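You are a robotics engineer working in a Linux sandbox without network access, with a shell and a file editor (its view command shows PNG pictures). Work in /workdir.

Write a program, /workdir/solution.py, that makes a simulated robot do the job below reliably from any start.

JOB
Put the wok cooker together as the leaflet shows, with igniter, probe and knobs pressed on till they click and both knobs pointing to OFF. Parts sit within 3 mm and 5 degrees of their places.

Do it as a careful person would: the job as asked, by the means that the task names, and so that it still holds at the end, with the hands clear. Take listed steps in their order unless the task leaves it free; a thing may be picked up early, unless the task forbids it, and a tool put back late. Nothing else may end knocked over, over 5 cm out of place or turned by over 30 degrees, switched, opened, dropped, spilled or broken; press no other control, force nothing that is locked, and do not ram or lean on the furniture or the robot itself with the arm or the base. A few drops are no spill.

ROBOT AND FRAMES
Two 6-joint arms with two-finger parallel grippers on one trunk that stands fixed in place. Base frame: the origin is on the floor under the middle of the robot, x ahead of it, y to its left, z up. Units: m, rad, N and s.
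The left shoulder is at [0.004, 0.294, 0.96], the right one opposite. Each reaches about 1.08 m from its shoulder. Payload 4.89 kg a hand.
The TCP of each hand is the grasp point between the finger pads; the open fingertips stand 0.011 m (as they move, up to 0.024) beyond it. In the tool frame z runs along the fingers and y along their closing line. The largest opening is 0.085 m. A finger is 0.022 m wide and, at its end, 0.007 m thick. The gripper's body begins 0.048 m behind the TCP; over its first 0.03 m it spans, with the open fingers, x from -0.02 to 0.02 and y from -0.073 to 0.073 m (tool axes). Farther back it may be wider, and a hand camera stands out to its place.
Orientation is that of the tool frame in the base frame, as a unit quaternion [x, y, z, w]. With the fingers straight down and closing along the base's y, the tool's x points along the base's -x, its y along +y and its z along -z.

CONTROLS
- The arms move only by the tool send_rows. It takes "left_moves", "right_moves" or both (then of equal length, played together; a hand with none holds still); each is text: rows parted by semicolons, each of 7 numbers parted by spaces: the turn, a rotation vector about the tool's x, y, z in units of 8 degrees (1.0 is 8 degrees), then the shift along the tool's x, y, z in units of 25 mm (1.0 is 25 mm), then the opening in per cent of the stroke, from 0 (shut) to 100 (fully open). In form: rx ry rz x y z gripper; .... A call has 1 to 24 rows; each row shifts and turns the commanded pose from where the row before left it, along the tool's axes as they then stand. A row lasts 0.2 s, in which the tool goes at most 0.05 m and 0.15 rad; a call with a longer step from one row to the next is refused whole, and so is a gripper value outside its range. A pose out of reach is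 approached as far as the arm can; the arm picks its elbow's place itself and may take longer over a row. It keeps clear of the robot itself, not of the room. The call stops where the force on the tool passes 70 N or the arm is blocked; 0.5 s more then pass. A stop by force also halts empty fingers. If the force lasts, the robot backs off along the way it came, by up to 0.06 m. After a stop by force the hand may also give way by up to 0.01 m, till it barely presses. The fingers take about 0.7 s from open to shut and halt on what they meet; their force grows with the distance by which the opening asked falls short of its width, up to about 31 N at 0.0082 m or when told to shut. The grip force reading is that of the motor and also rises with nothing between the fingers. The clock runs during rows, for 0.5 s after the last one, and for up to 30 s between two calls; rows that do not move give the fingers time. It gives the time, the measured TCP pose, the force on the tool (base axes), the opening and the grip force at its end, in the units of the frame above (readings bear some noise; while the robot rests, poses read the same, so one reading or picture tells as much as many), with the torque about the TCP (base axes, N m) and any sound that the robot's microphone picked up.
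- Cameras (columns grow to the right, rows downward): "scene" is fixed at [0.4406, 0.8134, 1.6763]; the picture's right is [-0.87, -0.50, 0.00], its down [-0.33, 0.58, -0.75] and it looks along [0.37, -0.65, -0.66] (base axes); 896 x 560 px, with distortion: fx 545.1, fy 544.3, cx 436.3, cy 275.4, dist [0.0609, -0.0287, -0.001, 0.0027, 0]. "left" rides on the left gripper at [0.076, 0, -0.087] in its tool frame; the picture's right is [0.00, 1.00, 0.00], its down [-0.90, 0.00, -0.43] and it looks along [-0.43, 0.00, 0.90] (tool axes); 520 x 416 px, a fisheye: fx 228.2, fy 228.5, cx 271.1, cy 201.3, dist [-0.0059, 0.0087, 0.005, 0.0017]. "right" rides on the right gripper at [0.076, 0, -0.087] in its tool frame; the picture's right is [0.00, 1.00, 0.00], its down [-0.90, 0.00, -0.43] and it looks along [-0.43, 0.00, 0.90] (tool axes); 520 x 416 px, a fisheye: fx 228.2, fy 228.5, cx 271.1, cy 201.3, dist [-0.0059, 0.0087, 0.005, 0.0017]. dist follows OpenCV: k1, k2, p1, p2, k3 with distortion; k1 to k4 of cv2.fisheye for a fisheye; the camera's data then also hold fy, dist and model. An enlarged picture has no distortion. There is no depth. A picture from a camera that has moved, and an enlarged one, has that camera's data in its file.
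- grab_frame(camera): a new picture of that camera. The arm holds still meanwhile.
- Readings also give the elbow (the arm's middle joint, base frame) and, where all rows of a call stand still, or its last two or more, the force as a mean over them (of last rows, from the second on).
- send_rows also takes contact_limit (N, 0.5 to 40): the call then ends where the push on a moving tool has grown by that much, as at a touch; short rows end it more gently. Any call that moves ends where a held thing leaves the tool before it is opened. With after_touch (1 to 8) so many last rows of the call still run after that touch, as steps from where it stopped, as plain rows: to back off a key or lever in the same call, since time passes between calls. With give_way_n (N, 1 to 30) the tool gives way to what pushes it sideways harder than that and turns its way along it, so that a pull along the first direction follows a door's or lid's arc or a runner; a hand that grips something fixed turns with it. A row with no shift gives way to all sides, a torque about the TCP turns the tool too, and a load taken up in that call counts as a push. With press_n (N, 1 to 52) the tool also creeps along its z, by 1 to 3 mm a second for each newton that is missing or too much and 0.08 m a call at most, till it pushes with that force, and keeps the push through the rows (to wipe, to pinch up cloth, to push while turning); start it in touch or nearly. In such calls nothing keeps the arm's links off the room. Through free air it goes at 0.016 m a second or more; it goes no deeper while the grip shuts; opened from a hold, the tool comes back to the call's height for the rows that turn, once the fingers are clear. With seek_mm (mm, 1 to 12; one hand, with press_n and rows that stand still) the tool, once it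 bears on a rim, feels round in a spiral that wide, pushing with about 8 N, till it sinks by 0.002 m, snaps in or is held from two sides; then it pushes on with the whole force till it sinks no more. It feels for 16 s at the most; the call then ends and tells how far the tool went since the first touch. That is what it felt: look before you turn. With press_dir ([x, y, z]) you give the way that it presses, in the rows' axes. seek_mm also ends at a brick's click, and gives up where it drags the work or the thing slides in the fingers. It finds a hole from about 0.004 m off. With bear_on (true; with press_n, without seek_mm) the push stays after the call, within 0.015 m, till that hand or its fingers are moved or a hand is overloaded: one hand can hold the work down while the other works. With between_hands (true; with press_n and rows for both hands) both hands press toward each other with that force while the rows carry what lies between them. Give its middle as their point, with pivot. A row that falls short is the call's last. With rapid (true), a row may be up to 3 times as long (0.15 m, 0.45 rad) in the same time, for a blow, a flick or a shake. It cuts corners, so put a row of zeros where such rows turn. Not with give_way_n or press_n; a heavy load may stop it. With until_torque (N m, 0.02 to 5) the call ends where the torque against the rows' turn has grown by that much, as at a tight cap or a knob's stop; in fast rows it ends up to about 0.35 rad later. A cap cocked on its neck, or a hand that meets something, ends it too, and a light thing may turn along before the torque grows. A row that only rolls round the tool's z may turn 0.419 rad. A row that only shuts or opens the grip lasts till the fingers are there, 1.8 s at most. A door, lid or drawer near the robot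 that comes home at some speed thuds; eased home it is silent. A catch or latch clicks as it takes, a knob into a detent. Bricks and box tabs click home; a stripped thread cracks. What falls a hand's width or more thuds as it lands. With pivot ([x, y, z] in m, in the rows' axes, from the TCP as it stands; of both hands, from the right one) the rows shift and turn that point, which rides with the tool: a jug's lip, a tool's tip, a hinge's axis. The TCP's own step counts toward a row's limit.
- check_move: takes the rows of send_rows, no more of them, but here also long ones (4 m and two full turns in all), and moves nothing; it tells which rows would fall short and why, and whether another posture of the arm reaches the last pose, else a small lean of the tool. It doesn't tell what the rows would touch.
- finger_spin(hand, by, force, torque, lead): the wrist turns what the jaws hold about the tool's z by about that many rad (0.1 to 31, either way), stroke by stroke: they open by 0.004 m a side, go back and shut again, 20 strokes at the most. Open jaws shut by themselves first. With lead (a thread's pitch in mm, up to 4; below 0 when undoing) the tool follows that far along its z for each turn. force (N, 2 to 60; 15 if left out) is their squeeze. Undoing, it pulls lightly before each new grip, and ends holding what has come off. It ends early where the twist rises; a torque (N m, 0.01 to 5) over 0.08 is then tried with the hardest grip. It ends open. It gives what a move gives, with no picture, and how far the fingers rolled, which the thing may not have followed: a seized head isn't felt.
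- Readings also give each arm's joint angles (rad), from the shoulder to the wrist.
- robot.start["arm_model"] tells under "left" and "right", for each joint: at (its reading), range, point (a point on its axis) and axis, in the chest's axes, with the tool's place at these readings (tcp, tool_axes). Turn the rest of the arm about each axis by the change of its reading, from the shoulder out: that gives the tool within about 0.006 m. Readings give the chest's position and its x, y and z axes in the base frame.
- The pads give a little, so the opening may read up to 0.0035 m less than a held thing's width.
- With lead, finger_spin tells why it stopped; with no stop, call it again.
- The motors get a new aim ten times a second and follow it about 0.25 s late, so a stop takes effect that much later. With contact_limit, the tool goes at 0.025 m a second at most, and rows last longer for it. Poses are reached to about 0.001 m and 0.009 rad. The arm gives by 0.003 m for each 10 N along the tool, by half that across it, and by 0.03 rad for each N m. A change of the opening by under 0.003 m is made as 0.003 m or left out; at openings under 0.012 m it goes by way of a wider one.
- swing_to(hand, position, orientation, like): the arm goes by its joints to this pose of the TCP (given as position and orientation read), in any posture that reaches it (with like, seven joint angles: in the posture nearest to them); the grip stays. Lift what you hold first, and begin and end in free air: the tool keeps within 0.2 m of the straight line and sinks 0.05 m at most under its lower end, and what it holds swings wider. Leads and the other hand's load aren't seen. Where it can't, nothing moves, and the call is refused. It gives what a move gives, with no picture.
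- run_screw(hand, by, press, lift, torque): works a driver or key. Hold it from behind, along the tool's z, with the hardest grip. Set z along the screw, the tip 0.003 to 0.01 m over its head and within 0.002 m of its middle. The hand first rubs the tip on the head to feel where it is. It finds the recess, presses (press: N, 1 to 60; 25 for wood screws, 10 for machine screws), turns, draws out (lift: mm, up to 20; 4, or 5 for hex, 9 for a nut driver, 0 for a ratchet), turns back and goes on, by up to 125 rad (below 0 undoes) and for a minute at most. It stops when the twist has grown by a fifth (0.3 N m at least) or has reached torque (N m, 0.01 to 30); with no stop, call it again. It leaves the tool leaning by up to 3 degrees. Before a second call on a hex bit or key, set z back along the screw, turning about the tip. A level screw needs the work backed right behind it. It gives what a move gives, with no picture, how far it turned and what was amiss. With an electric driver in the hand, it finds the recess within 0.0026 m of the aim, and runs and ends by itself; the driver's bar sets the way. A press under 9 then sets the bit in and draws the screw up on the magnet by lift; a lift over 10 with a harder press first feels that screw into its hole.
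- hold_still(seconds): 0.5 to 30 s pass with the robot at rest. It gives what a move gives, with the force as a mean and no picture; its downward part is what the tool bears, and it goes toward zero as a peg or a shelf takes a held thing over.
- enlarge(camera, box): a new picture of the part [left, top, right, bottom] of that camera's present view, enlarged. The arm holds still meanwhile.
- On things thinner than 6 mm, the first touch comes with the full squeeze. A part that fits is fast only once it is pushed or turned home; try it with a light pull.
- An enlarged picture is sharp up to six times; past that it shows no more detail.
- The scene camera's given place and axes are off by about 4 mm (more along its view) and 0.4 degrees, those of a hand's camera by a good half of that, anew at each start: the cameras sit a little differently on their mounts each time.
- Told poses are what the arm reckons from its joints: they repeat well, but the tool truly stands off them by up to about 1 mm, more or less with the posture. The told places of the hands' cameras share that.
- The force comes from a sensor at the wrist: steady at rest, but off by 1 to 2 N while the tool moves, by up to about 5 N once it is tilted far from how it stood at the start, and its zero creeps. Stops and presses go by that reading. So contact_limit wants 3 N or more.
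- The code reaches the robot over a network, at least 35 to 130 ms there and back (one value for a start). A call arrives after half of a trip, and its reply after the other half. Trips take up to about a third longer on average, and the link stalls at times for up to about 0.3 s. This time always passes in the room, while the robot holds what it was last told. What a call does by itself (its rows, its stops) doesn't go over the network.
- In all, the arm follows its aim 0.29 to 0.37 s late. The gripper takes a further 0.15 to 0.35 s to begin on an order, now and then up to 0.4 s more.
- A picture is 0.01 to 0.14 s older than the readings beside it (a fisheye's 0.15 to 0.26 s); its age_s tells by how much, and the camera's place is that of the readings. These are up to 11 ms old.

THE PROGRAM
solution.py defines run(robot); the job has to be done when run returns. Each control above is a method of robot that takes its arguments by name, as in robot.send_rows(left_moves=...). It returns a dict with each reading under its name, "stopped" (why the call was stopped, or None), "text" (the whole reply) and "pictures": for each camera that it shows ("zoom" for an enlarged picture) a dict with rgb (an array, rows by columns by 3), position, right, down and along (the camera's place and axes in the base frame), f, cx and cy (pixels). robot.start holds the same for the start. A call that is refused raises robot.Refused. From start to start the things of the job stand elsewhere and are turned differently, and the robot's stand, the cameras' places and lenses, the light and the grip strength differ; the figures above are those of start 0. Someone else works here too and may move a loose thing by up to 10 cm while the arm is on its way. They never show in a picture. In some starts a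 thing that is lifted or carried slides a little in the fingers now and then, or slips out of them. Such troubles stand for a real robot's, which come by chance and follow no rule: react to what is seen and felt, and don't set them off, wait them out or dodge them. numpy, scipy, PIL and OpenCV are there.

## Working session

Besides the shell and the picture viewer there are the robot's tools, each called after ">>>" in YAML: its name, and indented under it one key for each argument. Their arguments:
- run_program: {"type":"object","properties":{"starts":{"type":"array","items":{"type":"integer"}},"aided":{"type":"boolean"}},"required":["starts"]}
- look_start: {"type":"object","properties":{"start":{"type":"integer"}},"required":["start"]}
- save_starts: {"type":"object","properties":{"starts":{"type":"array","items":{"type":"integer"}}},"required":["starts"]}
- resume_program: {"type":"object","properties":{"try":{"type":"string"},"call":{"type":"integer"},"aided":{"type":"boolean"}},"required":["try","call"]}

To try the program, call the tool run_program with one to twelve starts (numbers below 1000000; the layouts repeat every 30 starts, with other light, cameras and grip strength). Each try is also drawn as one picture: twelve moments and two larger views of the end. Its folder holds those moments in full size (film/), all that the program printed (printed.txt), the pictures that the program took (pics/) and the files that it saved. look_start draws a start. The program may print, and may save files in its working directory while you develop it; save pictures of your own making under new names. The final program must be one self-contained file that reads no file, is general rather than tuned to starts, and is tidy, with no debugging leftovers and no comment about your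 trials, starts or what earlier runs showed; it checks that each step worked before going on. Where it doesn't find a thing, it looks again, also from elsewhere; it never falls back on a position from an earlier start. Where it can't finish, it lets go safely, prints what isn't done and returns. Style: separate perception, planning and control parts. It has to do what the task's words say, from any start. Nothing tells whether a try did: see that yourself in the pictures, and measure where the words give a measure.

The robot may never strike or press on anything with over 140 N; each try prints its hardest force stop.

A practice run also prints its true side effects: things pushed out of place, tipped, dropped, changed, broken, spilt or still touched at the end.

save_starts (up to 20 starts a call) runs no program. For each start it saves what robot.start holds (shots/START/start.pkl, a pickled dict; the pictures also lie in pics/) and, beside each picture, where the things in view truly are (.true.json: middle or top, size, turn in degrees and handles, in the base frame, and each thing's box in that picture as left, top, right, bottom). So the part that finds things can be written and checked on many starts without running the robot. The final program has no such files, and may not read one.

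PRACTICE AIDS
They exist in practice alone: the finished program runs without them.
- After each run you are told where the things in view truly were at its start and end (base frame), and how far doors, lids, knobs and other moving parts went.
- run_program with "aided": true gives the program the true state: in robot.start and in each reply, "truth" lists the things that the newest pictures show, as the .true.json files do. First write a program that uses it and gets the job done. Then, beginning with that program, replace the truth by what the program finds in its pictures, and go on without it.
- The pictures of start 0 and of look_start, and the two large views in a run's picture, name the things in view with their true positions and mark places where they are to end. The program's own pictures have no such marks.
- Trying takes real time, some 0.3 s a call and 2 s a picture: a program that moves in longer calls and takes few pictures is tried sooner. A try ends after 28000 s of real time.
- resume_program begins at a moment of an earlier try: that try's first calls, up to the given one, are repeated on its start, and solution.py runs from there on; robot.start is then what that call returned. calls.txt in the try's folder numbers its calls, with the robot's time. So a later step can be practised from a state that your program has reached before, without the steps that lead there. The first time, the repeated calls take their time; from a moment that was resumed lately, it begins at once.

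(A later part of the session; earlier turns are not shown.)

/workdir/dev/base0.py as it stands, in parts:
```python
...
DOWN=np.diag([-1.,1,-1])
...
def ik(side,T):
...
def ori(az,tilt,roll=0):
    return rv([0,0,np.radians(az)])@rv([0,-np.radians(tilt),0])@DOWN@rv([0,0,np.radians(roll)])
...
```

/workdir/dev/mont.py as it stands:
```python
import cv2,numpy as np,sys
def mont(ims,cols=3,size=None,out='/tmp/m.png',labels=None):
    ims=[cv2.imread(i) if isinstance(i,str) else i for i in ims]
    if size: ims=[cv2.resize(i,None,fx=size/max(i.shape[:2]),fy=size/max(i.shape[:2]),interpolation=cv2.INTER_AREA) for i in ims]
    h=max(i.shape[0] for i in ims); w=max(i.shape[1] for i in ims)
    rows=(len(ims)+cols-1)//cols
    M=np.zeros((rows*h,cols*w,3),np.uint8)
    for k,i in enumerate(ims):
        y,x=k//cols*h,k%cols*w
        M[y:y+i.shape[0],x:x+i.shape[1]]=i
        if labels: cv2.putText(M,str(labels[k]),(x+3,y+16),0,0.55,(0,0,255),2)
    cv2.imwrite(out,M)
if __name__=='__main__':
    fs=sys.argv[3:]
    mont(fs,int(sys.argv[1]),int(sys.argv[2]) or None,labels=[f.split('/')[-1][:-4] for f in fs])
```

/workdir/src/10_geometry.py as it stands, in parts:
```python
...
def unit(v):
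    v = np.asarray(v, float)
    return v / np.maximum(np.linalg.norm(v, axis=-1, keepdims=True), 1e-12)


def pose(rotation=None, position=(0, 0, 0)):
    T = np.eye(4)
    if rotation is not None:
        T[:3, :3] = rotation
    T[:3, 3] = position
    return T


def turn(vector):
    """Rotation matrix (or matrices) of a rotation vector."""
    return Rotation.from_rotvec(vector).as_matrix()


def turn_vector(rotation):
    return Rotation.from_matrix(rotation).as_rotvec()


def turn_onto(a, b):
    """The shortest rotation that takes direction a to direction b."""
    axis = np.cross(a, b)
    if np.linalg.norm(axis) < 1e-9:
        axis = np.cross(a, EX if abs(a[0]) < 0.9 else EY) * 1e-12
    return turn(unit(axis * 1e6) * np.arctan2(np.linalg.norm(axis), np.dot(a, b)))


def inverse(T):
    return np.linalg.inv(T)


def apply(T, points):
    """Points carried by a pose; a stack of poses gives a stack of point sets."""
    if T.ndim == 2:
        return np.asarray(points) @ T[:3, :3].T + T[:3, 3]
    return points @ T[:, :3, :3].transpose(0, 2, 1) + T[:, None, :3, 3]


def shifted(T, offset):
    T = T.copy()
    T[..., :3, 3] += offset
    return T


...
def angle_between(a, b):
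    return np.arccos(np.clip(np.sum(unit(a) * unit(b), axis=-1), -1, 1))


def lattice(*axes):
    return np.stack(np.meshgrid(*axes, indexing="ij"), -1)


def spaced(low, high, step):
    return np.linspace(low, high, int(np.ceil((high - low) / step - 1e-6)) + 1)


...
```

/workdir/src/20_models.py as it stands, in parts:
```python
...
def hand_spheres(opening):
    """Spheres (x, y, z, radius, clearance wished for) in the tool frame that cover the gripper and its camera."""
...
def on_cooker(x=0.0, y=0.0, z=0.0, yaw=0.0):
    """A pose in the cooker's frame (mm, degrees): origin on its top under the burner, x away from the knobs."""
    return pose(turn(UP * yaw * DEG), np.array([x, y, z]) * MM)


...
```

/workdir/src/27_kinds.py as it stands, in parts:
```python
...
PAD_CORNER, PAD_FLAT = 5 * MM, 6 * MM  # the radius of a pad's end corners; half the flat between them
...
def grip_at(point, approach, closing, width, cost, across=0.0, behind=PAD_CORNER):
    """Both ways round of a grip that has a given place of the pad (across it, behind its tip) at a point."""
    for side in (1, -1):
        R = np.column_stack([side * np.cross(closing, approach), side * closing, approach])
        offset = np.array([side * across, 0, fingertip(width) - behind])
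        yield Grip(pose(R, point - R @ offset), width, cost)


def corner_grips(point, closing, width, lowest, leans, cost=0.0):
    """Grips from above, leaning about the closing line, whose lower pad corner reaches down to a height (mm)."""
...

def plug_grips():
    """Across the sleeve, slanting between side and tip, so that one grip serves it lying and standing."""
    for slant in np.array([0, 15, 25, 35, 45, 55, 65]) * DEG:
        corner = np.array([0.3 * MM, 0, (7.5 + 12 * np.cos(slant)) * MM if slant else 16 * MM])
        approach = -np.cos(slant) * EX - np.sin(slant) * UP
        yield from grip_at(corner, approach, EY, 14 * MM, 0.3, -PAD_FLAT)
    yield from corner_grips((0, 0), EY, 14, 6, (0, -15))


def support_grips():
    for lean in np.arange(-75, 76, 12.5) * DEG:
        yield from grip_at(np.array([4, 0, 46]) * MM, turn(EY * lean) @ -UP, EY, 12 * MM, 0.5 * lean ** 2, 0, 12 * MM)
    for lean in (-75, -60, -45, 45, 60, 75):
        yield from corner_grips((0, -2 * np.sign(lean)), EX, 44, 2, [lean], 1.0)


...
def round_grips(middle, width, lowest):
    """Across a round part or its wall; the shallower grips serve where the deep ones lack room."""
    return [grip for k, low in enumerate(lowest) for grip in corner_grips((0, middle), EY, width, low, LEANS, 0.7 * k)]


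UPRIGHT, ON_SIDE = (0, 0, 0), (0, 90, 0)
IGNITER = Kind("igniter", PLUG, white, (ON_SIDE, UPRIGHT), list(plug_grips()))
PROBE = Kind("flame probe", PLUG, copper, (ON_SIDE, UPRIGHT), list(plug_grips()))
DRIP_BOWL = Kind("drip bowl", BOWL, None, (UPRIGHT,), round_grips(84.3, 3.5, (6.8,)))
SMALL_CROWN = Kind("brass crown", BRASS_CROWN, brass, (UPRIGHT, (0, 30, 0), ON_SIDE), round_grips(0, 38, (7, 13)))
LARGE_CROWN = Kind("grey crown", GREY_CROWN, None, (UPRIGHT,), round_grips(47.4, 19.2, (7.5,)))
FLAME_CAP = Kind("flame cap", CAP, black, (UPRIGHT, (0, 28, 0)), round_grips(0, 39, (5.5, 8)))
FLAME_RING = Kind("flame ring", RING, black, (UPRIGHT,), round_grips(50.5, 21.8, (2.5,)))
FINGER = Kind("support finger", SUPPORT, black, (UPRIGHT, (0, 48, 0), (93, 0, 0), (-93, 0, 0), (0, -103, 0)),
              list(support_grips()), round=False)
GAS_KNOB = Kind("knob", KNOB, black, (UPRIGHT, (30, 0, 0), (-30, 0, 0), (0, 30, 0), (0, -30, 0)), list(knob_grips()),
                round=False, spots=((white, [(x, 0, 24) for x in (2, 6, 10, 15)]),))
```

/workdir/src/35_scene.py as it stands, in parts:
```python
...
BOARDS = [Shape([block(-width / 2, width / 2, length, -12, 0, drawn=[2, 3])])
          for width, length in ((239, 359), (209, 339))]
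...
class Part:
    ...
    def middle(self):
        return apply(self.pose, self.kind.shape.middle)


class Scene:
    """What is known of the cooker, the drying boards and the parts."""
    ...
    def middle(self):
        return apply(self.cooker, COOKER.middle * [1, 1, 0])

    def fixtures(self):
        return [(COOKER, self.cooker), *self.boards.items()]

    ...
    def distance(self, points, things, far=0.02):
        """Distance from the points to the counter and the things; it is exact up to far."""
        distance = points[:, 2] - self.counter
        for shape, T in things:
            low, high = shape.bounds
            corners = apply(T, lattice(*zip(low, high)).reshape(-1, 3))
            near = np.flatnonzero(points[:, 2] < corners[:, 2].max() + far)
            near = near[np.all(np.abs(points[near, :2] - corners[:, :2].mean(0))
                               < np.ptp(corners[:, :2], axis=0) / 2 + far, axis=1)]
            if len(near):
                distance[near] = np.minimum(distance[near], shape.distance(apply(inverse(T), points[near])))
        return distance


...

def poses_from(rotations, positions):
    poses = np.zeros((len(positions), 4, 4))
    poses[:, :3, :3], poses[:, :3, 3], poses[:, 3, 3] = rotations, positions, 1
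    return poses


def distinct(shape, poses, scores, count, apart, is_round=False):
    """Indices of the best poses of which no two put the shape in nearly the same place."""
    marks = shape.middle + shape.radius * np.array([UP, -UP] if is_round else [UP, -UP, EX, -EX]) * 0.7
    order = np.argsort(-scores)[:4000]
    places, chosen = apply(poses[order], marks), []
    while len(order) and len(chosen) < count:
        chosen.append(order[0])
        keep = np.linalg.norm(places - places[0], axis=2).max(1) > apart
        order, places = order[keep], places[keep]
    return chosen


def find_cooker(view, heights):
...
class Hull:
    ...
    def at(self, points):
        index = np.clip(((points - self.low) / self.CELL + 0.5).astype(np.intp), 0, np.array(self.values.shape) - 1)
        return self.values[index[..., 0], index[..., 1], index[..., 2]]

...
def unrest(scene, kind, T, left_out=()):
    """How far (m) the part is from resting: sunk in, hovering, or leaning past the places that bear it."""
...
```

```bash
cd /workdir; cat > src/40_planning.py <<'E'
# ======================================================================================
# Planning: reach, clearance, paths, viewpoints and grips
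# ======================================================================================

BACK_OFF, LIFT = 55 * MM, 50 * MM  # the straight strokes along the fingers and upwards at a grip
WIDE_GAP, NARROW_GAP = 7 * MM, 3 * MM  # between each open pad and the part
CAMERA_PLACE, CAMERA_TILT = np.array([76, 0, -87]) * MM, 25.4 * DEG


class Kinematics:
    """One arm with its elbow up. A posture is (heading, shoulder, elbow, hand pitch, hand swing, hand roll)."""

    UPPER_ARM, FOREARM, WRIST_SIDE, WRIST_LINK, HAND = 0.425, 0.392, 0.134, 0.1, 0.242
    LOW = np.array([-2.0, -1.0, 0.25, -1.5, -1.15, -2.9])
    HIGH = np.array([2.0, 1.6, 2.6, 1.15, 1.15, 2.9])

    def __init__(self, side, chest):
        self.sign = 1 if side == "left" else -1
        self.base = np.add(chest, [0.06, 0.42 * self.sign, 0])

    @staticmethod
    def axes(heading):
        c, s = np.cos(heading), np.sin(heading)
        return np.stack([c, s, 0 * c], -1), np.stack([-s, c, 0 * c], -1)

    def postures(self, tools):
        x, z = tools[..., :3, 0], tools[..., :3, 2]
        wrist = tools[..., :3, 3] - self.HAND * z - self.base
        aside = np.arcsin(np.minimum(self.WRIST_SIDE / np.hypot(wrist[..., 0], wrist[..., 1]), 1))
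        heading = np.arctan2(wrist[..., 1], wrist[..., 0]) + self.sign * aside
        ahead, left = self.axes(heading)
        swing = np.arcsin(np.clip(np.sum(z * left, -1), -1, 1))
        pitch = np.arctan2(-np.sum(z * ahead, -1), -z[..., 2])
        link = np.cos(pitch)[..., None] * ahead - np.sin(pitch)[..., None] * UP
        end = wrist - self.WRIST_LINK * link
        out, up = np.sum(end * ahead, -1), end[..., 2]
        bend = (out ** 2 + up ** 2 - self.UPPER_ARM ** 2 - self.FOREARM ** 2) / (2 * self.UPPER_ARM * self.FOREARM)
        elbow = np.arccos(np.clip(bend, -1, 1))
        shoulder = np.arctan2(out, up) - np.arctan2(self.FOREARM * np.sin(elbow),
                                                    self.UPPER_ARM + self.FOREARM * np.cos(elbow))
        roll = np.arctan2(np.sum(np.cross(x, link) * z, -1), -np.sum(link * x, -1))
        return np.stack([heading, shoulder, elbow, pitch, swing, roll], -1)

    def links(self, postures):
        """The tool poses of postures, and points along the forearm and the wrist."""
        ahead, left = self.axes(postures[:, 0])
        _, shoulder, elbow, pitch, swing, roll = postures.T[..., None]
        joint = self.base + self.UPPER_ARM * (np.sin(shoulder) * ahead + np.cos(shoulder) * UP)
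        end = joint + self.FOREARM * (np.sin(shoulder + elbow) * ahead + np.cos(shoulder + elbow) * UP)
        link = np.cos(pitch) * ahead - np.sin(pitch) * UP
        corner = end - self.sign * self.WRIST_SIDE * left
        wrist = corner + self.WRIST_LINK * link
        z = np.sin(swing) * left - np.cos(swing) * (np.sin(pitch) * ahead + np.cos(pitch) * UP)
        x = -np.cos(roll) * link - np.sin(roll) * np.cross(z, link)
        points = [0.5 * joint + 0.5 * end, 0.25 * joint + 0.75 * end, end, (end + corner) / 2, corner, wrist]
        return poses_from(np.stack([x, np.cross(z, x), z], -1), wrist + self.HAND * z), np.stack(points, 1)

    def allows(self, postures):
        return np.all((postures > self.LOW) & (postures < self.HIGH), axis=-1)

    def strain(self, tools):
        """The cost of holding the tool at each pose; infinite out of reach or where the camera meets the arm."""
        postures = self.postures(tools)
        _, _, elbow, _, swing, roll = postures.T
        cost = 2 * np.maximum(0.7 - elbow, 0) ** 2 + 0.3 * swing ** 2 + 0.04 * roll ** 2
        cost[~self.allows(postures)] = np.inf
        near = np.flatnonzero(np.isfinite(cost))
        camera = apply(tools[near], CAMERA_PLACE[None] - 0.01 * UP)
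        cost[near[np.linalg.norm(self.links(postures[near])[1][:, :3] - camera, axis=2).min(1) < 0.115]] = np.inf
        return cost


def backed_off(tools, distance=BACK_OFF):
    return shifted(tools, -distance * tools[..., :3, 2])


@dataclass
class Rating:
    """For each arm and grip: the cost at one place, the part's pose that achieves it, and the pads' gap."""
    cost: np.ndarray
    pose: np.ndarray
    gap: np.ndarray


@dataclass
class Move:
    """One carry of a part, to its seat or to a place where it can be gripped anew."""
    cost: float
    part: Part
    side: str
    grip: Grip
    source: np.ndarray
    gap: float
    target: np.ndarray
    seat: object


class Planner:
    REGRIP = 2.0  # the cost of putting a part down on the way
    ARM_RADIUS = 0.06

    def __init__(self, scene, kinematics):
        self.scene, self.kinematics = scene, kinematics
        self.setbacks = []  # (kind, side, tool pose) of grips that did not work

    def gaps(self, tools, spheres, things, far):
        """The room round each sphere at each tool pose, up to far; behind the work stand things not modelled."""
        points = apply(tools, spheres[:, :3]).reshape(-1, 3)
        radii = np.tile(spheres[:, 3], len(tools))
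        reach = radii + np.tile(np.broadcast_to(far, len(spheres)), len(tools))
        rear = self.scene.middle[0] + 0.15 + np.minimum(0.7 * (points[:, 2] - self.scene.counter), 0.2)
        distance = np.minimum(self.scene.distance(points, things, reach), 0.8 * (rear - points[:, 0]))
        return (distance - radii).reshape(len(tools), len(spheres))

    def arm_gaps(self, side, tools, things):
        arm = self.kinematics[side]
        points = arm.links(arm.postures(tools))[1]
        distance = self.scene.distance(points.reshape(-1, 3), things, self.ARM_RADIUS + 0.05)
        return distance.reshape(points.shape[:2]).min(1) - self.ARM_RADIUS

    def crowding(self, tools, opening, things):
        """The cost of the hand's nearness to things; infinite where it would touch one."""
        spheres = hand_spheres(round(opening, 4))
        share = (self.gaps(tools, spheres, things, spheres[:, 4]) / spheres[:, 4]).min(1)
        return np.where(share > 0.05, 2.5 * np.maximum(1 - share, 0) ** 2, np.inf)

    def path(self, side, start, goal, opening, load=None):
        """Closely spaced tool poses from start to goal, arched as far as it takes to clear everything.

        load is (part, its pose in the tool frame).
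        """
        arm, spheres = self.kinematics[side], hand_spheres(round(opening, 4))[::2, :4]
        things = self.scene.things(*(load or ())[:1])
        if load:
            skin = apply(load[1], load[0].kind.shape.skin(12 * MM))
            spheres = np.vstack([spheres, np.column_stack([skin, np.zeros(len(skin))])])
        first, last = arm.postures(start), arm.postures(goal)
        best = None
        for rise in (0, 0.03, 0.06, 0.1, 0.15, 0.22, 0.3):
            raised = [posture - rise * np.eye(6)[1] for posture in (first, last)]
            postures = np.vstack([np.linspace(first, raised[0], 8), np.linspace(*raised, 60), np.linspace(raised[1], last, 8)])
            tools = arm.links(postures)[0]
            room = np.minimum(self.gaps(tools, spheres, things, 0.03).min(1), self.arm_gaps(side, tools, things))
            way = np.gradient(np.cumsum(np.append(0, pose_steps(tools))))
            cost = rise + 60 * np.sum(way * np.maximum(1 - room / 0.03, 0) ** 3)
            if best is None or cost < best[0]:
                best = cost, tools
            if room.min() > 0.03:
                break
        return best[1]

    def viewpoint(self, side, now, point, azimuth, elevation, distance, above_axis=16 * DEG):
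        """A tool pose whose camera sees the point, clear of the fingers, from about the given direction."""
        wish = turn(UP * azimuth * DEG) @ turn(EY * elevation * DEG) @ EX
        sights = unit(wish + lattice(np.arange(-0.15, 1.3, 0.15), np.arange(-0.45, 0.5, 0.15), [0]).reshape(-1, 3))
        sight_in_tool = turn(EY * (above_axis - CAMERA_TILT)) @ UP
        level = np.array([turn_onto(DOWN @ sight_in_tool, sight) @ DOWN for sight in sights])
        rolls = np.arange(-165, 166, 15) * DEG
        rotations = np.concatenate([turn(sights * roll) @ level for roll in rolls])
        sights = np.tile(sights, (len(rolls), 1))
        tools = poses_from(rotations, point - distance * sights - rotations @ CAMERA_PLACE)
        arm = self.kinematics[side]
        cost = (arm.strain(tools) + 3 * angle_between(sights, wish)
                + 0.25 * np.abs(arm.postures(tools) - arm.postures(now)).max(1))
        order = np.argsort(cost)[:200]
        tools = tools[order[np.isfinite(cost[order])]]
        things = self.scene.things()
        free = (self.gaps(tools, hand_spheres(STROKE)[::2], things, 0.03).min(1, initial=1) > 0.025)
        free &= self.arm_gaps(side, tools, things) > 0.025
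        return tools[np.argmax(free)] if free.any() else None

    @staticmethod
    def holds(kind, T):
        """Every way to grip a part from above: the grip's number, the part's equivalent pose, the tool's pose."""
        spins = np.eye(4)[None]
        if kind.round:
            topmost = np.arctan2(T[2, 1], T[2, 0]) if abs(T[2, 2]) < 0.99 else 0
            spins = poses_from(turn(np.outer(topmost + np.arange(0, 360, 10) * DEG, UP)), np.zeros((36, 3)))
        index, poses = np.tile(np.arange(len(kind.grips)), len(spins)), np.repeat(T @ spins, len(kind.grips), 0)
        tools = poses @ np.array([grip.tool for grip in kind.grips])[index]
        downward = tools[:, 2, 2] < -0.2
        return index[downward], poses[downward], tools[downward]

    def effort(self, side, tools):
        """The cost of gripping at each pose, with the strokes before and after, as far as reach goes."""
        arm = self.kinematics[side]
        cost = arm.strain(tools) + 0.4 * np.arccos(np.clip(-tools[:, 2, 2], -1, 1)) ** 2
        for stroke in (backed_off(tools), shifted(tools, LIFT * UP)):
            near = np.flatnonzero(np.isfinite(cost))
            cost[near[~arm.allows(arm.postures(stroke[near]))]] = np.inf
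        return cost

    def rate(self, kind, T, things, gaps):
        """Rate all grips on a part at pose T among the things."""
        index, poses, tools = self.holds(kind, T)
        widths = np.array([grip.width for grip in kind.grips])[index]
        effort = np.array([self.effort(side, tools) for side in self.kinematics])
        for row, side in zip(effort, self.kinematics):
            near = np.flatnonzero(np.isfinite(row))
            row[near[self.arm_gaps(side, tools[near], things) < 0.015]] = np.inf
            for tool in (tool for k, s, tool in self.setbacks if k is kind and s == side):
                row += 1.5 * ((np.linalg.norm(tools[:, :3, 3] - tool[:3, 3], axis=1) < 0.03)
                              & (np.sum(tools[:, :3, :3] * tool[:3, :3], axis=(1, 2)) > 2.7))
        crowding = np.full((len(gaps), len(tools)), np.inf)
        for width in np.unique(widths):
            live = np.flatnonzero((widths == width) & np.isfinite(effort).any(0))
            shut = self.stroke_crowding(tools[live], [lift * UP for lift in (0, 0.02, LIFT)], width, things)
            live, shut = live[np.isfinite(shut)], shut[np.isfinite(shut)]
            backs = [-back * tools[live, :3, 2] for back in (0, 0.012, 0.03, BACK_OFF)]
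            for row, gap in zip(crowding, gaps):
                opened = self.stroke_crowding(tools[live], backs, width + 2 * gap, things + [(kind.shape, T)])
                row[live] = np.maximum(shut, opened) + 0.3 * (gap < max(gaps))
        cost = effort + crowding.min(0)
        per_grip = np.where(index == np.arange(len(kind.grips))[:, None], cost[:, None], np.inf)
        best = per_grip.argmin(2)
        return Rating(per_grip.min(2), poses[best], np.array(gaps)[crowding.argmin(0)][best])

    def stroke_crowding(self, tools, offsets, opening, things):
        worst = np.zeros(len(tools))
        for offset in offsets:
            live = np.flatnonzero(np.isfinite(worst))
            worst[live] = np.maximum(worst[live], self.crowding(shifted(tools, offset)[live], opening, things))
        return worst

    def waystations(self, part):
        """Free resting poses for a part on the boards and the cooker's top, with the least cost of each grip there."""
        kind, things = part.kind, self.scene.things(part)
        attitudes = [np.eye(3)] if kind.round else list(turn(np.outer(np.arange(12), UP) * 30 * DEG))
        if kind.shape is PLUG:
            attitudes += list(turn(np.outer(np.arange(12), UP) * 30 * DEG) @ turn(np.array(ON_SIDE) * DEG))
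        spots = np.vstack([apply(T, lattice(*(spaced(a + 0.02, b - 0.02, 0.03) for a, b in shape.solids[0].box.T[:2]),
                                            [0]).reshape(-1, 3)) for shape, T in self.scene.fixtures()])
        stations, bounds = [], []
        for R in attitudes:
            skin = kind.shape.skin(6 * MM) @ R.T
            foot = (skin.min(0) + skin.max(0)) / 2 * [1, 1, 0] + skin[:, 2].min() * UP
            outline = cv2.convexHull(np.float32(skin[:, :2] - foot[:2]))[:, 0]
            outline = np.vstack([outline * (1 + 0.012 / np.linalg.norm(outline, axis=1, keepdims=True)), outline / 2, [(0, 0)]])
            points = (spots[:, None] + np.insert(outline, 2, 0, axis=1)).reshape(-1, 3)
            borne = self.scene.distance(points - 3 * MM * UP, self.scene.fixtures()).reshape(len(spots), -1).max(1) < -2 * MM
            free = self.scene.distance(points + 8 * MM * UP, things).reshape(len(spots), -1).min(1) > 7 * MM
            places = poses_from(R, spots[borne & free] - foot)
            index, _, tools = self.holds(kind, pose(R, -foot))
            above = np.array([(apply(tool, hand_spheres(round(kind.grips[i].width + 2 * NARROW_GAP, 4))[:, :3])[:, 2]
                               - hand_spheres(STROKE)[:, 3]).min() > 0 for i, tool in zip(index, tools)])
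            index, tools = index[above], tools[above]
            for place in places:
                bound = np.full((len(self.kinematics), len(kind.grips)), np.inf)
                for row, side in zip(bound, self.kinematics):
                    np.minimum.at(row, index, self.effort(side, shifted(tools, place[:3, 3] + foot)))
                stations.append(place)
                bounds.append(bound)
        return stations, np.array(bounds)

    def best_move(self, parts, seats, direct=True):
        """The cheapest next carry that leads one of the parts to one of the seats; None if there is none."""
        moves, places, picks = [], {}, {}
        for part in parts:
            kind = part.kind
            for seat in seats:
                if seat.kind is kind and seat not in places:
                    places[seat] = self.rate(kind, self.scene.cooker @ seat.place, self.scene.things(), [NARROW_GAP])
            picks[part] = self.rate(kind, part.pose, self.scene.things(part), [WIDE_GAP, NARROW_GAP])
            moves += [self.move(part, picks[part], place, 0, seat) for seat, place in places.items()
                      if seat.kind is kind and direct]
        for part in sorted(parts, key=lambda part: picks[part].cost.min()):
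            finish = np.min([place.cost for seat, place in places.items() if seat.kind is part.kind], axis=0)
            limit = min([move.cost for move in moves], default=np.inf)
            if picks[part].cost.min() + finish.min() + self.REGRIP + 0.5 < limit:
                moves += self.detours(part, picks[part], finish, limit)
        return min((move for move in moves if np.isfinite(move.cost)), key=lambda move: move.cost, default=None)

    def move(self, part, pick, place, rest, seat):
        cost = pick.cost + place.cost + rest + [grip.cost for grip in part.kind.grips]
        best = np.unravel_index(np.argmin(cost), cost.shape)
        return Move(cost[best], part, list(self.kinematics)[best[0]], part.kind.grips[best[1]], pick.pose[best],
                    pick.gap[best], place.pose[best], seat)

    def detours(self, part, pick, finish, limit):
        """The first carry of the best route by one or two waystations, which are rated in full only as needed."""
        stations, costs = self.waystations(part)
        grips, ratings = np.array([grip.cost for grip in part.kind.grips]), {}
        for _ in range(40 if stations else 0):
            by_one = (costs + grips + finish).min((1, 2)) + self.REGRIP
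            onward = costs + by_one[:, None, None]
            by_two = (costs + grips + onward.min(0)).reshape(len(stations), -1)
            rest = np.minimum(by_one, by_two.min(1) + self.REGRIP)
            total = (pick.cost + grips + costs).min((1, 2)) + rest
            route = [np.argmin(total)]
            if not total[route[0]] < limit:
                break
            if rest[route[0]] < by_one[route[0]]:
                route.append(onward.reshape(len(stations), -1)[:, by_two[route[0]].argmin()].argmin())
            unrated = [k for k in route if k not in ratings]
            if not unrated:
                return [self.move(part, pick, ratings[route[0]], rest[route[0]], None)]
            for k in unrated:
                ratings[k] = self.rate(part.kind, stations[k], self.scene.things(part), [WIDE_GAP])
                costs[k] = ratings[k].cost
            if len(ratings) % 12 < len(unrated):
                costs[[k not in ratings for k in range(len(stations))]] += 0.25
        return []


E
python3 - <<'E'
import re
p='/workdir/src/10_geometry.py'; s=open(p).read()
s=s.replace('''def lattice(*axes):''','''def poses_from(rotations, positions):
    poses = np.zeros((len(positions), 4, 4))
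    poses[:, :3, :3], poses[:, :3, 3], poses[:, 3, 3] = rotations, positions, 1
    return poses


def pose_steps(poses, lever=0.32):
    """The size of each step along a row of poses: its shift, or its turn times a lever if that is more."""
    shifts = np.linalg.norm(np.diff(poses[:, :3, 3], axis=0), axis=1)
    turns = np.linalg.norm(turn_vector(poses[1:, :3, :3] @ poses[:-1, :3, :3].transpose(0, 2, 1)), axis=1)
    return np.maximum(shifts, lever * turns)


def between(A, B, share):
    return pose(turn(share * turn_vector(B[:3, :3] @ A[:3, :3].T)) @ A[:3, :3], A[:3, 3] + share * (B[:3, 3] - A[:3, 3]))


def lattice(*axes):''')
open(p,'w').write(s)
p='/workdir/src/35_scene.py'; s=open(p).read()
s=s.replace('''def poses_from(rotations, positions):
    poses = np.zeros((len(positions), 4, 4))
    poses[:, :3, :3], poses[:, :3, 3], poses[:, 3, 3] = rotations, positions, 1
    return poses


''','')
a=s.index('        distance = points[:, 2] - self.counter'); b=s.index('        return distance\n')
s=s[:a]+'''        distance, far = points[:, 2] - self.counter, np.broadcast_to(far, len(points))
        boxes = [apply(T, lattice(*zip(*shape.bounds)).reshape(-1, 3)) for shape, T in things]
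        low = np.flatnonzero(points[:, 2] - far < max(box[:, 2].max() for box in boxes))
        x, y, z, far = (np.ascontiguousarray(column[low]) for column in (*points.T, far))
        for (shape, T), box in zip(things, boxes):
            (mx, my, _), (hx, hy, _) = box.mean(0), np.ptp(box, axis=0) / 2
            near = np.flatnonzero(np.abs(y - my) - far < hy)
            near = low[near[np.maximum(np.abs(x[near] - mx) - hx, z[near] - box[:, 2].max()) < far[near]]]
            if len(near):
                distance[near] = np.minimum(distance[near], shape.distance(apply(inverse(T), points[near])))
'''+s[b:]
open(p,'w').write(s)
E
cat >> src/27_kinds.py <<'E'
@dataclass(eq=False)
class Seat:
    kind: Kind
    place: np.ndarray  # the part's pose in the cooker's frame
    entry: float       # over how many mm it is guided on its way down
    clicks: bool = False
    host: Kind = None  # the part that bears it, if the cooker itself does not


LEAFLET = (
    [Seat(IGNITER, on_cooker(0, PIN_Y, STEP_Z), 12.2, True), Seat(PROBE, on_cooker(0, -PIN_Y, STEP_Z), 12.2, True)],
    [Seat(DRIP_BOWL, on_cooker(), 13.2)],
    [Seat(SMALL_CROWN, on_cooker(z=STEP_Z), 12), Seat(LARGE_CROWN, on_cooker(z=13.2), 5)],
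    [Seat(FLAME_CAP, on_cooker(z=33), 6.8, host=SMALL_CROWN), Seat(FLAME_RING, on_cooker(z=26.5), 6.3, host=LARGE_CROWN)],
    [Seat(FINGER, on_cooker(yaw=yaw) @ on_cooker(SOCKET_R, yaw=180), 10.5) for yaw in SOCKET_YAWS],
    [Seat(GAS_KNOB, on_cooker(STEM_X, side * STEM_Y, 1), 14.7, True) for side in (1, -1)],
)


E
cat > dev/truth.py <<'E'
def kind_of(name):
    for k,v in {'igniter':IGNITER,'probe':PROBE,'bowl':DRIP_BOWL,'brass':SMALL_CROWN,'grey':LARGE_CROWN,'cap':FLAME_CAP,'flame ring':FLAME_RING,'support':FINGER,'knob':GAS_KNOB}.items():
        if k in name: return v
def truth_things(s):
    T={}
    for f in glob.glob(f'/workdir/shots/{s}/pics/*.true.json'):
        for t in json.load(open(f))['things']: T[(t['name'],tuple(t.get('centre',())))]=t
    return list(T.values())
def truth_scene(s):
    tr=truth_things(s); b=[t for t in tr if 'body' in t['name']][0]
    R=turn(UP*(b['yaw']+90)*DEG); sc=Scene(pose(R,np.array([*b['centre'][:2],0.96])+R@EX*0.0168))
    for t in tr:
        if 'board' in t['name']:
            sc.boards[BOARDS[0 if 'large' in t['name'] else 1]]=pose(turn(UP*(t['yaw']+(90 if t['size'][0]>t['size'][1] else 0))*DEG),[*t['centre'][:2],0.912])
    for t in tr:
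        k=kind_of(t['name'])
        if not k: continue
        yaw=t['yaw']+(180 if k is FINGER else 90 if k is GAS_KNOB else 0); R=turn(UP*yaw*DEG); c=np.array(t['centre'])
        if t['tilt']>3:
            best=None
            for a in range(0,360,10):
                ax=turn(UP*a*DEG)@EX
                if k.shape is PLUG: Q=R@turn(EY*90*DEG)
                else: Q=turn(ax*t['tilt']*DEG)@R
                P=pose(Q,c-Q@k.shape.middle); g=sc.distance(apply(P,k.shape.skin(.004)),sc.fixtures()); u=abs(g.min())+unrest(sc,k,P)
                if best is None or u<best[0]: best=(u,P)
            P=best[1]
        else: P=pose(R,c-R@k.shape.middle)
        sc.parts.append(Part(k,P))
    return sc,tr
E
cat > dev/t_plan.py <<'E'
exec(open('/workdir/dev/env.py').read()); exec(open('/workdir/dev/truth.py').read())
K={s:Kinematics(s,(0,0,0.96)) for s in('left','right')}
def run_plan(s):
    sc,tr=truth_scene(s); pl=Planner(sc,K); out=[f'{s}({len(sc.parts)},b{len(sc.boards)})']; t0=time.time()
    for step in LEAFLET:
        seats=list(step)
        for it in range(12):
            parts=[p for p in sc.parts if p.seat is None and any(p.kind is q.kind for q in seats)]
            if not parts: break
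            m=pl.best_move(parts,seats)
            if m is None: out.append('!!NONE '+','.join(p.kind.name for p in parts)); break
            a,b=m.source@m.grip.tool,m.target@m.grip.tool
            out.append(f"{m.part.kind.name.split()[-1][:4]}{'' if m.seat else '>>'} {m.side[0].upper()}{m.cost:.1f} {np.degrees(np.arccos(min(1,-a[2,2]))):.0f}/{np.degrees(np.arccos(min(1,-b[2,2]))):.0f}"+('n' if m.gap<.005 else ''))
            m.part.pose=m.target; m.part.seat=m.seat
            if m.seat: seats.remove(m.seat)
    print(' | '.join(out),f'{time.time()-t0:.0f}s',flush=True)
if __name__=='__main__':
    for s in [int(a) for a in sys.argv[1:]] or range(30): run_plan(s)
E
python3 - <<'E'
exec(open('/workdir/dev/env.py').read())
import base0
for side in('left','right'):
    k=Kinematics(side,(0,0,.96))
    T=pose(base0.ori(20,25,40),[.7,.1,1.0]); q=k.postures(T); print(q,base0.ik(side,T)); print(np.abs(k.links(q[None])[0][0]-T).max())
E
timeout 500 python3 dev/t_plan.py 0 1
```

```text
[-0.37043538  0.4432374   1.54158494 -0.33732152  0.28224185  0.02700234] [ 0.37043538  0.4432374   0.          1.54158494  2.32214386  1.85303818 -0.02700234]
2.220446049250313e-16
[ 0.54331042  0.6386548   1.25268159 -0.42910496 -0.0816668   0.87457113] [0.54331042 0.6386548  0.         1.25268159 2.32044135 1.65246312 0.87457113]
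1.1102230246251565e-16
0(13,b1) | prob L0.8 35/55 | igni L1.9 46/65n | bowl L0.5 0/0 | crow L0.1 12/12 | crow L0.2 0/0 | cap R1.2 24/24 | !!NONE flame ring | fing R0.0 0/0 | fing L0.8 38/38 | fing>> R2.2 0/0 | fing L0.2 0/0 | fing>> R3.7 0/0 | fing R1.5 50/50 | knob R0.4 0/0 | knob R0.5 0/0 1s
1(13,b2) | igni L1.6 25/75 | !!NONE flame probe | bowl L0.5 0/0 | crow L0.1 14/12 | crow L0.1 0/0 | cap L0.7 0/0 | !!NONE flame ring | fing R0.1 0/0 | fing L0.1 12/12 | fing L0.2 13/12 | fing L0.5 25/25 | knob R0.4 0/0 | knob R0.6 30/0 1s
```

```bash
cd /workdir; python3 - <<'E'
p='/workdir/src/27_kinds.py'; s=open(p).read()
s=s.replace("round_grips(50.5, 21.8, (2.5,))","round_grips(50.5, 21.8, (5.5,))")
s=s.replace("""    host: Kind = None  # the part that bears it, if the cooker itself does not
""","""    host: Kind = None  # the part that bears it, if the cooker itself does not
    drop: float = 0.0  # by how many mm the fingers may meet the host before the part does
""")
s=s.replace("""    [Seat(FLAME_CAP, on_cooker(z=33), 6.8, host=SMALL_CROWN), Seat(FLAME_RING, on_cooker(z=26.5), 6.3, host=LARGE_CROWN)],
""","""    [Seat(FLAME_CAP, on_cooker(z=33), 6.8, host=SMALL_CROWN, drop=1),
     Seat(FLAME_RING, on_cooker(z=26.5), 6.3, host=LARGE_CROWN, drop=3)],
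""")
open(p,'w').write(s)
p='/workdir/src/40_planning.py'; s=open(p).read()
s=s.replace("""                    places[seat] = self.rate(kind, self.scene.cooker @ seat.place, self.scene.things(), [NARROW_GAP])
""","""                    place = shifted(self.scene.cooker @ seat.place, seat.drop * MM * UP)
                    places[seat] = self.rate(kind, place, self.scene.things(part), [NARROW_GAP])
                    places[seat].pose = shifted(places[seat].pose, -seat.drop * MM * UP)
""")
open(p,'w').write(s)
E
python3 - <<'E'
__name__='x'
exec(open('/workdir/dev/t_plan.py').read())
np.set_printoptions(precision=1)
sc,tr=truth_scene(1); pl=Planner(sc,K)
p=[p for p in sc.parts if p.kind is PROBE][0]; print(p.pose.round(2), sc.cooker[:3,3].round(2))
print(pl.rate(PROBE,p.pose,sc.things(p),[WIDE_GAP,NARROW_GAP]).cost)
print(pl.rate(PROBE,sc.cooker@LEAFLET[0][1].place,sc.things(p),[NARROW_GAP]).cost)
st,c=pl.waystations(p); print(len(st)); print(c.min(0))
for i in (0,40,200): print(pl.rate(PROBE,st[i],sc.things(p),[WIDE_GAP]).cost[0])
E
```

```text
[[-0.   0.7 -0.7  0.6]
 [-0.  -0.7 -0.7  0.4]
 [-1.   0.   0.   0.9]
 [ 0.   0.   0.   1. ]] [0.7 0.1 1. ]
[[0.2 0.4 inf inf inf inf inf inf inf inf inf inf inf inf inf inf inf inf]
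 [inf inf inf inf inf inf inf inf inf inf inf inf inf inf inf inf inf inf]]
[[inf inf 2.  inf 0.8 1.  0.6 0.4 0.4 0.2 0.2 0.2 0.1 0.1 0.  0.  0.1 0. ]
 [inf inf inf inf 0.9 0.9 0.7 0.4 0.5 0.2 0.4 0.1 0.2 0.1 inf inf 0.  0.2]]
543
[[0.  0.  inf inf 0.5 inf 0.4 0.4 0.2 0.2 0.1 0.1 0.1 0.1 0.  0.  0.  0. ]
 [0.  0.  inf inf 0.5 inf 0.4 0.4 0.2 0.2 0.1 0.1 0.1 0.1 0.  0.  0.  0. ]]
[inf inf inf inf 0.8 0.5 0.4 0.4 0.3 0.2 0.1 0.2 0.1 0.1 0.  0.  0.  0. ]
[inf inf inf inf 0.6 inf 0.4 0.7 0.2 0.2 0.1 0.2 0.1 0.1 0.  0.  0.  0. ]
[0.3 0.2 inf inf inf inf inf inf inf inf inf inf inf inf inf inf inf inf]
```

```bash
cd /workdir; python3 - <<'E'
p='/workdir/src/27_kinds.py'; s=open(p).read()
a=s.index('def plug_grips'); b=s.index('def support_grips')
s=s[:a]+'''def plug_grips():
    """Across the sleeve, mostly slanting between side and tip, so that one grip serves it lying and standing."""
    for slant in np.array([-45, -30, -15, 0, 15, 25, 35, 45, 55]) * DEG:
        corner = np.array([0.3, 0, 7.5 + 12 * np.cos(slant) if slant > 0 else 5]) * MM
        approach = -np.cos(slant) * EX - np.sin(slant) * UP
        yield from grip_at(corner, approach, EY, 14 * MM, 0.3, PAD_FLAT if slant > 0 else -PAD_FLAT)
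    yield from corner_grips((0, 0), EY, 14, 5, (0, 15, 30))


'''+s[b:]
s=s.replace("7.5 + 12 * np.cos(slant) if slant > 0 else 5","min(7.5 + 12 * np.cos(slant), 17) if slant > 0 else 5")
open(p,'w').write(s)
E
timeout 550 python3 dev/t_plan.py
```

```text
0(13,b1) | prob L0.9 45/45 | igni L1.1 48/45 | bowl L0.5 0/0 | crow L0.1 12/12 | crow L0.2 0/0 | ring R0.5 12/12 | cap R1.0 24/24 | fing R0.0 0/0 | fing L0.8 38/38 | fing>> R2.1 0/0 | fing L0.1 12/12 | fing>> R3.7 0/0 | fing R1.5 50/50 | knob R0.4 0/0 | knob R0.5 0/0 1s
1(13,b2) | igni L0.9 45/45 | prob R1.1 45/45 | bowl L0.5 0/0 | crow L0.1 0/0 | crow L0.1 14/12 | ring L0.1 0/0 | cap R0.5 12/12 | fing R0.1 0/0 | fing L0.1 12/12 | fing L0.2 13/12 | fing L0.5 25/25 | knob R0.4 0/0 | knob R0.6 30/0 1s
2(13,b2) | prob R1.1 45/45 | igni L1.6 25/65 | bowl L0.5 0/0 | crow R0.0 0/0 | crow L0.1 0/0 | ring R0.1 0/0 | cap L0.5 12/12 | fing R0.0 0/0 | fing R0.2 0/0 | fing R0.2 12/12 | fing L0.4 25/25 | knob R0.4 0/0 | knob L0.4 0/0 1s
3(13,b1) | igni L1.1 45/45 | prob R1.2 35/55 | bowl L0.5 0/0 | crow L0.1 12/12 | crow L0.1 0/0 | ring L0.3 0/0 | cap L0.5 12/12 | fing R0.0 0/0 | fing R0.9 38/38 | fing R1.6 50/50 | fing R1.7 50/50 | knob L0.4 0/0 | knob R0.4 0/0 1s
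4(13,b1) | prob R1.1 48/45 | igni>> L3.5 15/15 | igni L0.9 45/45 | bowl L0.5 0/0 | crow L0.0 0/0 | crow L0.1 12/0 | ring R0.1 0/0 | cap R0.5 12/12 | fing R0.0 0/0 | fing R0.1 0/0 | fing R0.4 25/25 | fing R0.6 25/25 | knob R0.4 0/0 | knob L0.4 0/0 1s
5(13,b2) | igni L0.8 45/45 | prob L0.9 45/45 | bowl L0.5 0/0 | crow L0.0 0/0 | crow L0.1 0/0 | ring R0.1 0/0 | cap R0.6 26/12 | fing R0.0 0/0 | fing R0.1 0/0 | fing R0.3 12/12 | fing R0.4 25/25 | knob L0.4 0/0 | knob R0.6 0/0 1s
6(13,b1) | prob L2.8 25/65 | igni L1.0 45/45 | bowl L0.5 0/0 | crow L0.0 0/0 | crow L0.1 0/0 | ring L0.1 0/0 | cap L0.6 27/12 | fing L0.1 0/0 | fing R0.2 12/12 | fing>> R2.2 0/0 | fing L0.1 12/12 | !!NONE support finger | knob R0.4 0/0 | knob L0.5 12/12 2s
7(13,b1) | igni L0.8 45/45 | prob L1.1 46/45 | bowl L0.5 0/0 | crow L0.0 0/0 | crow L0.1 0/0 | ring L0.1 0/0 | cap L0.5 12/12 | fing R0.1 12/12 | fing L0.1 0/0 | fing L0.2 12/12 | fing>> R2.7 35/12 | fing L0.3 25/25 | knob L0.4 0/0 | knob L0.4 0/0 1s
8(13,b0) | prob L1.1 46/45 | igni L1.2 36/55 | bowl L0.5 0/0 | crow L0.1 0/0 | crow L0.1 12/12 | ring L0.2 0/0 | cap L0.5 12/12 | fing R0.4 25/25 | fing L0.8 38/38 | fing L0.8 38/38 | fing>> R2.8 38/38 | fing L0.2 0/0 | knob L0.4 0/0 | knob L0.4 0/0 1s
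9(13,b1) | prob L1.1 45/45 | igni L1.1 46/45 | bowl L0.5 0/0 | crow L0.1 0/0 | crow L0.1 28/0 | ring L0.1 0/0 | cap L1.0 24/24 | fing L0.1 12/12 | fing R0.1 12/12 | fing L0.2 13/12 | fing>> R2.4 0/0 | fing L0.3 25/25 | knob L0.4 0/0 | knob R0.6 0/0 1s
10(13,b1) | igni L0.8 45/45 | prob R1.1 46/45 | bowl L0.5 0/0 | crow L0.1 12/12 | crow L0.2 0/0 | cap L0.5 12/12 | ring>> R2.4 0/0 | ring L0.4 12/12 | fing R0.2 12/12 | fing L0.3 0/0 | fing>> R3.3 8/38 | fing L0.6 38/38 | !!NONE support finger | knob R0.4 0/0 | knob R0.8 12/12 1s
11(13,b0) | igni L0.9 45/45 | prob L1.0 46/45 | bowl L0.5 0/0 | crow L0.1 0/0 | crow L0.2 21/12 | ring L0.1 0/0 | cap L0.5 12/12 | fing R0.1 0/0 | fing L0.1 12/12 | fing L0.3 25/25 | !!NONE support finger | knob L1.1 24/24 | !!NONE knob 1s
12(13,b0) | igni L0.9 45/45 | prob L1.3 36/55 | bowl L0.5 0/0 | crow L0.0 0/0 | crow L0.1 0/0 | ring L0.1 0/0 | cap L0.5 12/12 | fing R0.0 0/0 | fing L0.1 0/0 | fing L0.4 25/25 | fing>> R2.3 0/0 | fing L0.1 0/0 | knob R0.5 0/0 | knob L0.7 28/12 1s
13(13,b1) | igni L1.0 46/45 | prob L1.2 46/45 | bowl L0.5 0/0 | crow L0.1 0/0 | crow L0.1 22/12 | ring L0.1 0/0 | cap R0.5 12/12 | fing R0.0 0/0 | fing R0.2 0/0 | !!NONE support finger,support finger | knob L0.5 0/0 | knob R0.6 0/0 1s
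14(13,b1) | igni L0.9 46/45 | prob L1.2 45/45 | bowl L0.5 0/0 | crow L0.0 0/0 | crow L0.1 0/0 | ring L0.1 0/0 | cap L0.5 12/12 | fing R0.0 0/0 | fing L0.1 12/12 | fing L0.7 38/38 | !!NONE support finger | knob L0.4 0/0 | knob R0.6 23/12 1s
15(13,b0) | igni L1.0 46/45 | prob L1.2 45/45 | bowl L0.5 0/0 | crow L0.0 0/0 | crow L0.1 0/0 | ring L0.1 0/0 | cap L0.5 12/12 | fing L0.1 0/0 | fing L0.1 13/12 | fing R0.2 13/12 | fing L0.3 13/12 | knob L0.4 0/0 | knob R0.6 21/12 1s
16(13,b1) | igni L0.8 45/45 | prob R1.1 46/45 | bowl L0.5 0/0 | crow L0.0 0/0 | crow L0.1 0/0 | ring L0.1 0/0 | cap R0.5 12/12 | fing R0.0 0/0 | fing L0.1 12/12 | fing L0.7 38/38 | fing>> R2.1 0/0 | fing L0.0 0/0 | knob R0.4 0/0 | knob L0.6 30/12 1s
17(13,b1) | igni L0.8 45/45 | prob L0.9 46/45 | bowl L0.5 0/0 | crow L0.1 0/0 | crow L0.1 0/0 | ring L0.1 0/0 | cap L0.5 12/12 | fing L0.0 0/0 | fing L0.1 0/0 | fing R0.1 0/0 | fing>> R2.1 0/0 | fing L0.1 0/0 | knob L0.4 0/0 | knob R0.5 30/0 1s
18(13,b1) | igni L1.0 46/45 | prob R1.1 48/45 | bowl L0.5 0/0 | crow L0.3 24/24 | crow L0.7 12/12 | ring L0.5 12/12 | cap L1.0 24/24 | fing R0.0 0/0 | fing R1.8 50/50 | fing L1.9 50/50 | !!NONE support finger | knob R0.4 0/0 | knob R0.4 0/0 1s
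19(13,b1) | igni L1.1 48/45 | prob L1.2 48/45 | bowl L0.6 0/0 | crow L0.8 24/24 | !!NONE grey crown | cap L1.1 24/24 | ring L1.2 24/24 | fing L0.1 12/12 | fing R0.2 13/12 | fing>> R3.9 0/0 | fing L1.8 50/50 | !!NONE support finger | knob R0.4 12/12 | knob R0.6 12/12 1s
20(13,b1) | igni L1.0 35/55 | prob L1.3 35/55 | bowl L0.6 0/0 | crow L0.8 24/24 | !!NONE grey crown | cap L1.0 24/24 | ring>> R3.1 0/0 | ring L1.1 24/24 | fing R0.3 12/12 | fing>> R2.3 0/0 | fing L0.1 12/12 | fing>> R3.9 0/0 | fing L1.8 50/50 | !!NONE support finger | knob L0.4 0/0 | knob R0.4 12/12 2s
21(13,b1) | igni L0.8 45/45 | prob L1.1 46/45 | bowl L0.5 0/0 | crow L0.1 0/0 | crow L0.1 0/0 | ring L0.2 0/0 | cap L0.5 12/12 | fing L0.3 12/12 | fing L0.4 25/25 | fing R0.4 25/25 | fing>> R2.4 0/0 | fing L0.3 25/25 | knob L0.4 0/0 | knob L0.4 0/0 1s
22(13,b1) | prob R1.1 45/45 | igni L2.6 15/75 | bowl L0.5 0/0 | crow L0.0 0/0 | crow L0.1 0/0 | ring L0.1 0/0 | cap L0.5 12/12 | fing R0.1 0/0 | fing L0.1 0/0 | fing L0.1 12/13 | fing>> R2.2 12/13 | fing L0.1 0/0 | knob L0.4 0/0 | knob L0.5 0/0 1s
23(13,b0) | igni L1.1 48/45 | prob L1.2 48/45 | bowl L0.5 0/0 | crow L0.1 0/0 | crow L0.1 12/12 | cap L0.5 12/12 | !!NONE flame ring | fing R0.1 0/0 | fing L0.8 38/38 | fing>> R2.2 0/0 | fing L0.1 0/0 | fing>> R2.7 0/0 | fing L0.5 25/25 | knob R0.5 0/0 | knob R0.6 0/0 1s
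24(13,b2) | igni L1.1 45/45 | prob L1.4 35/55 | bowl L0.5 0/0 | crow L0.0 0/0 | crow L0.1 0/0 | ring L0.1 0/0 | cap L0.5 12/12 | fing R0.0 0/0 | fing L0.1 12/12 | fing L0.4 25/25 | fing>> R2.1 0/0 | fing L0.0 0/0 | knob L0.5 29/0 | knob L0.5 0/0 2s
25(13,b2) | igni L0.9 45/45 | prob R1.1 46/45 | bowl L0.5 0/0 | crow L0.1 0/0 | crow L0.1 0/0 | ring L0.2 0/0 | cap L0.5 12/12 | fing R0.0 0/0 | fing R1.7 50/50 | fing>> R2.4 6/38 | fing L0.0 0/0 | fing>> R2.4 0/0 | fing L0.3 25/25 | knob R0.4 0/0 | knob L0.4 0/0 2s
26(13,b2) | igni L0.8 45/45 | prob R1.2 35/55 | bowl L0.5 0/0 | crow L0.1 0/0 | crow L0.1 22/12 | ring L0.1 0/0 | cap R0.5 12/12 | fing R0.0 0/0 | fing R0.2 0/0 | fing L0.3 25/25 | fing R0.4 25/25 | knob R0.4 0/0 | knob R0.6 0/0 1s
27(13,b1) | igni L0.9 55/35 | prob L1.1 46/45 | bowl L0.5 0/0 | crow L0.0 0/0 | crow L0.1 0/0 | ring R0.1 0/0 | cap L0.5 12/12 | fing R0.0 0/0 | fing R0.1 0/0 | fing R0.2 0/0 | !!NONE support finger | knob L0.5 32/0 | knob L0.7 12/12 1s
28(13,b2) | prob R3.3 36/55n | igni>> L3.3 15/15 | igni L0.9 45/45 | bowl L0.5 0/0 | crow L0.0 0/0 | crow L0.1 0/0 | ring L0.1 0/0 | cap L0.5 12/12 | fing L0.1 0/0 | fing R0.1 0/0 | fing L0.4 25/25 | fing L0.3 12/12 | knob L0.4 0/0 | knob R0.4 0/0 2s
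29(13,b2) | igni L1.0 45/45 | prob L1.1 45/45 | bowl L0.5 0/0 | crow L0.0 0/0 | crow L0.1 0/0 | ring L0.1 0/0 | cap R0.5 12/12 | fing R0.0 0/0 | fing L0.0 0/0 | fing L0.1 12/12 | fing>> R2.1 0/0 | fing L0.1 0/0 | knob L0.4 0/0 | knob L0.4 0/0 2s
```

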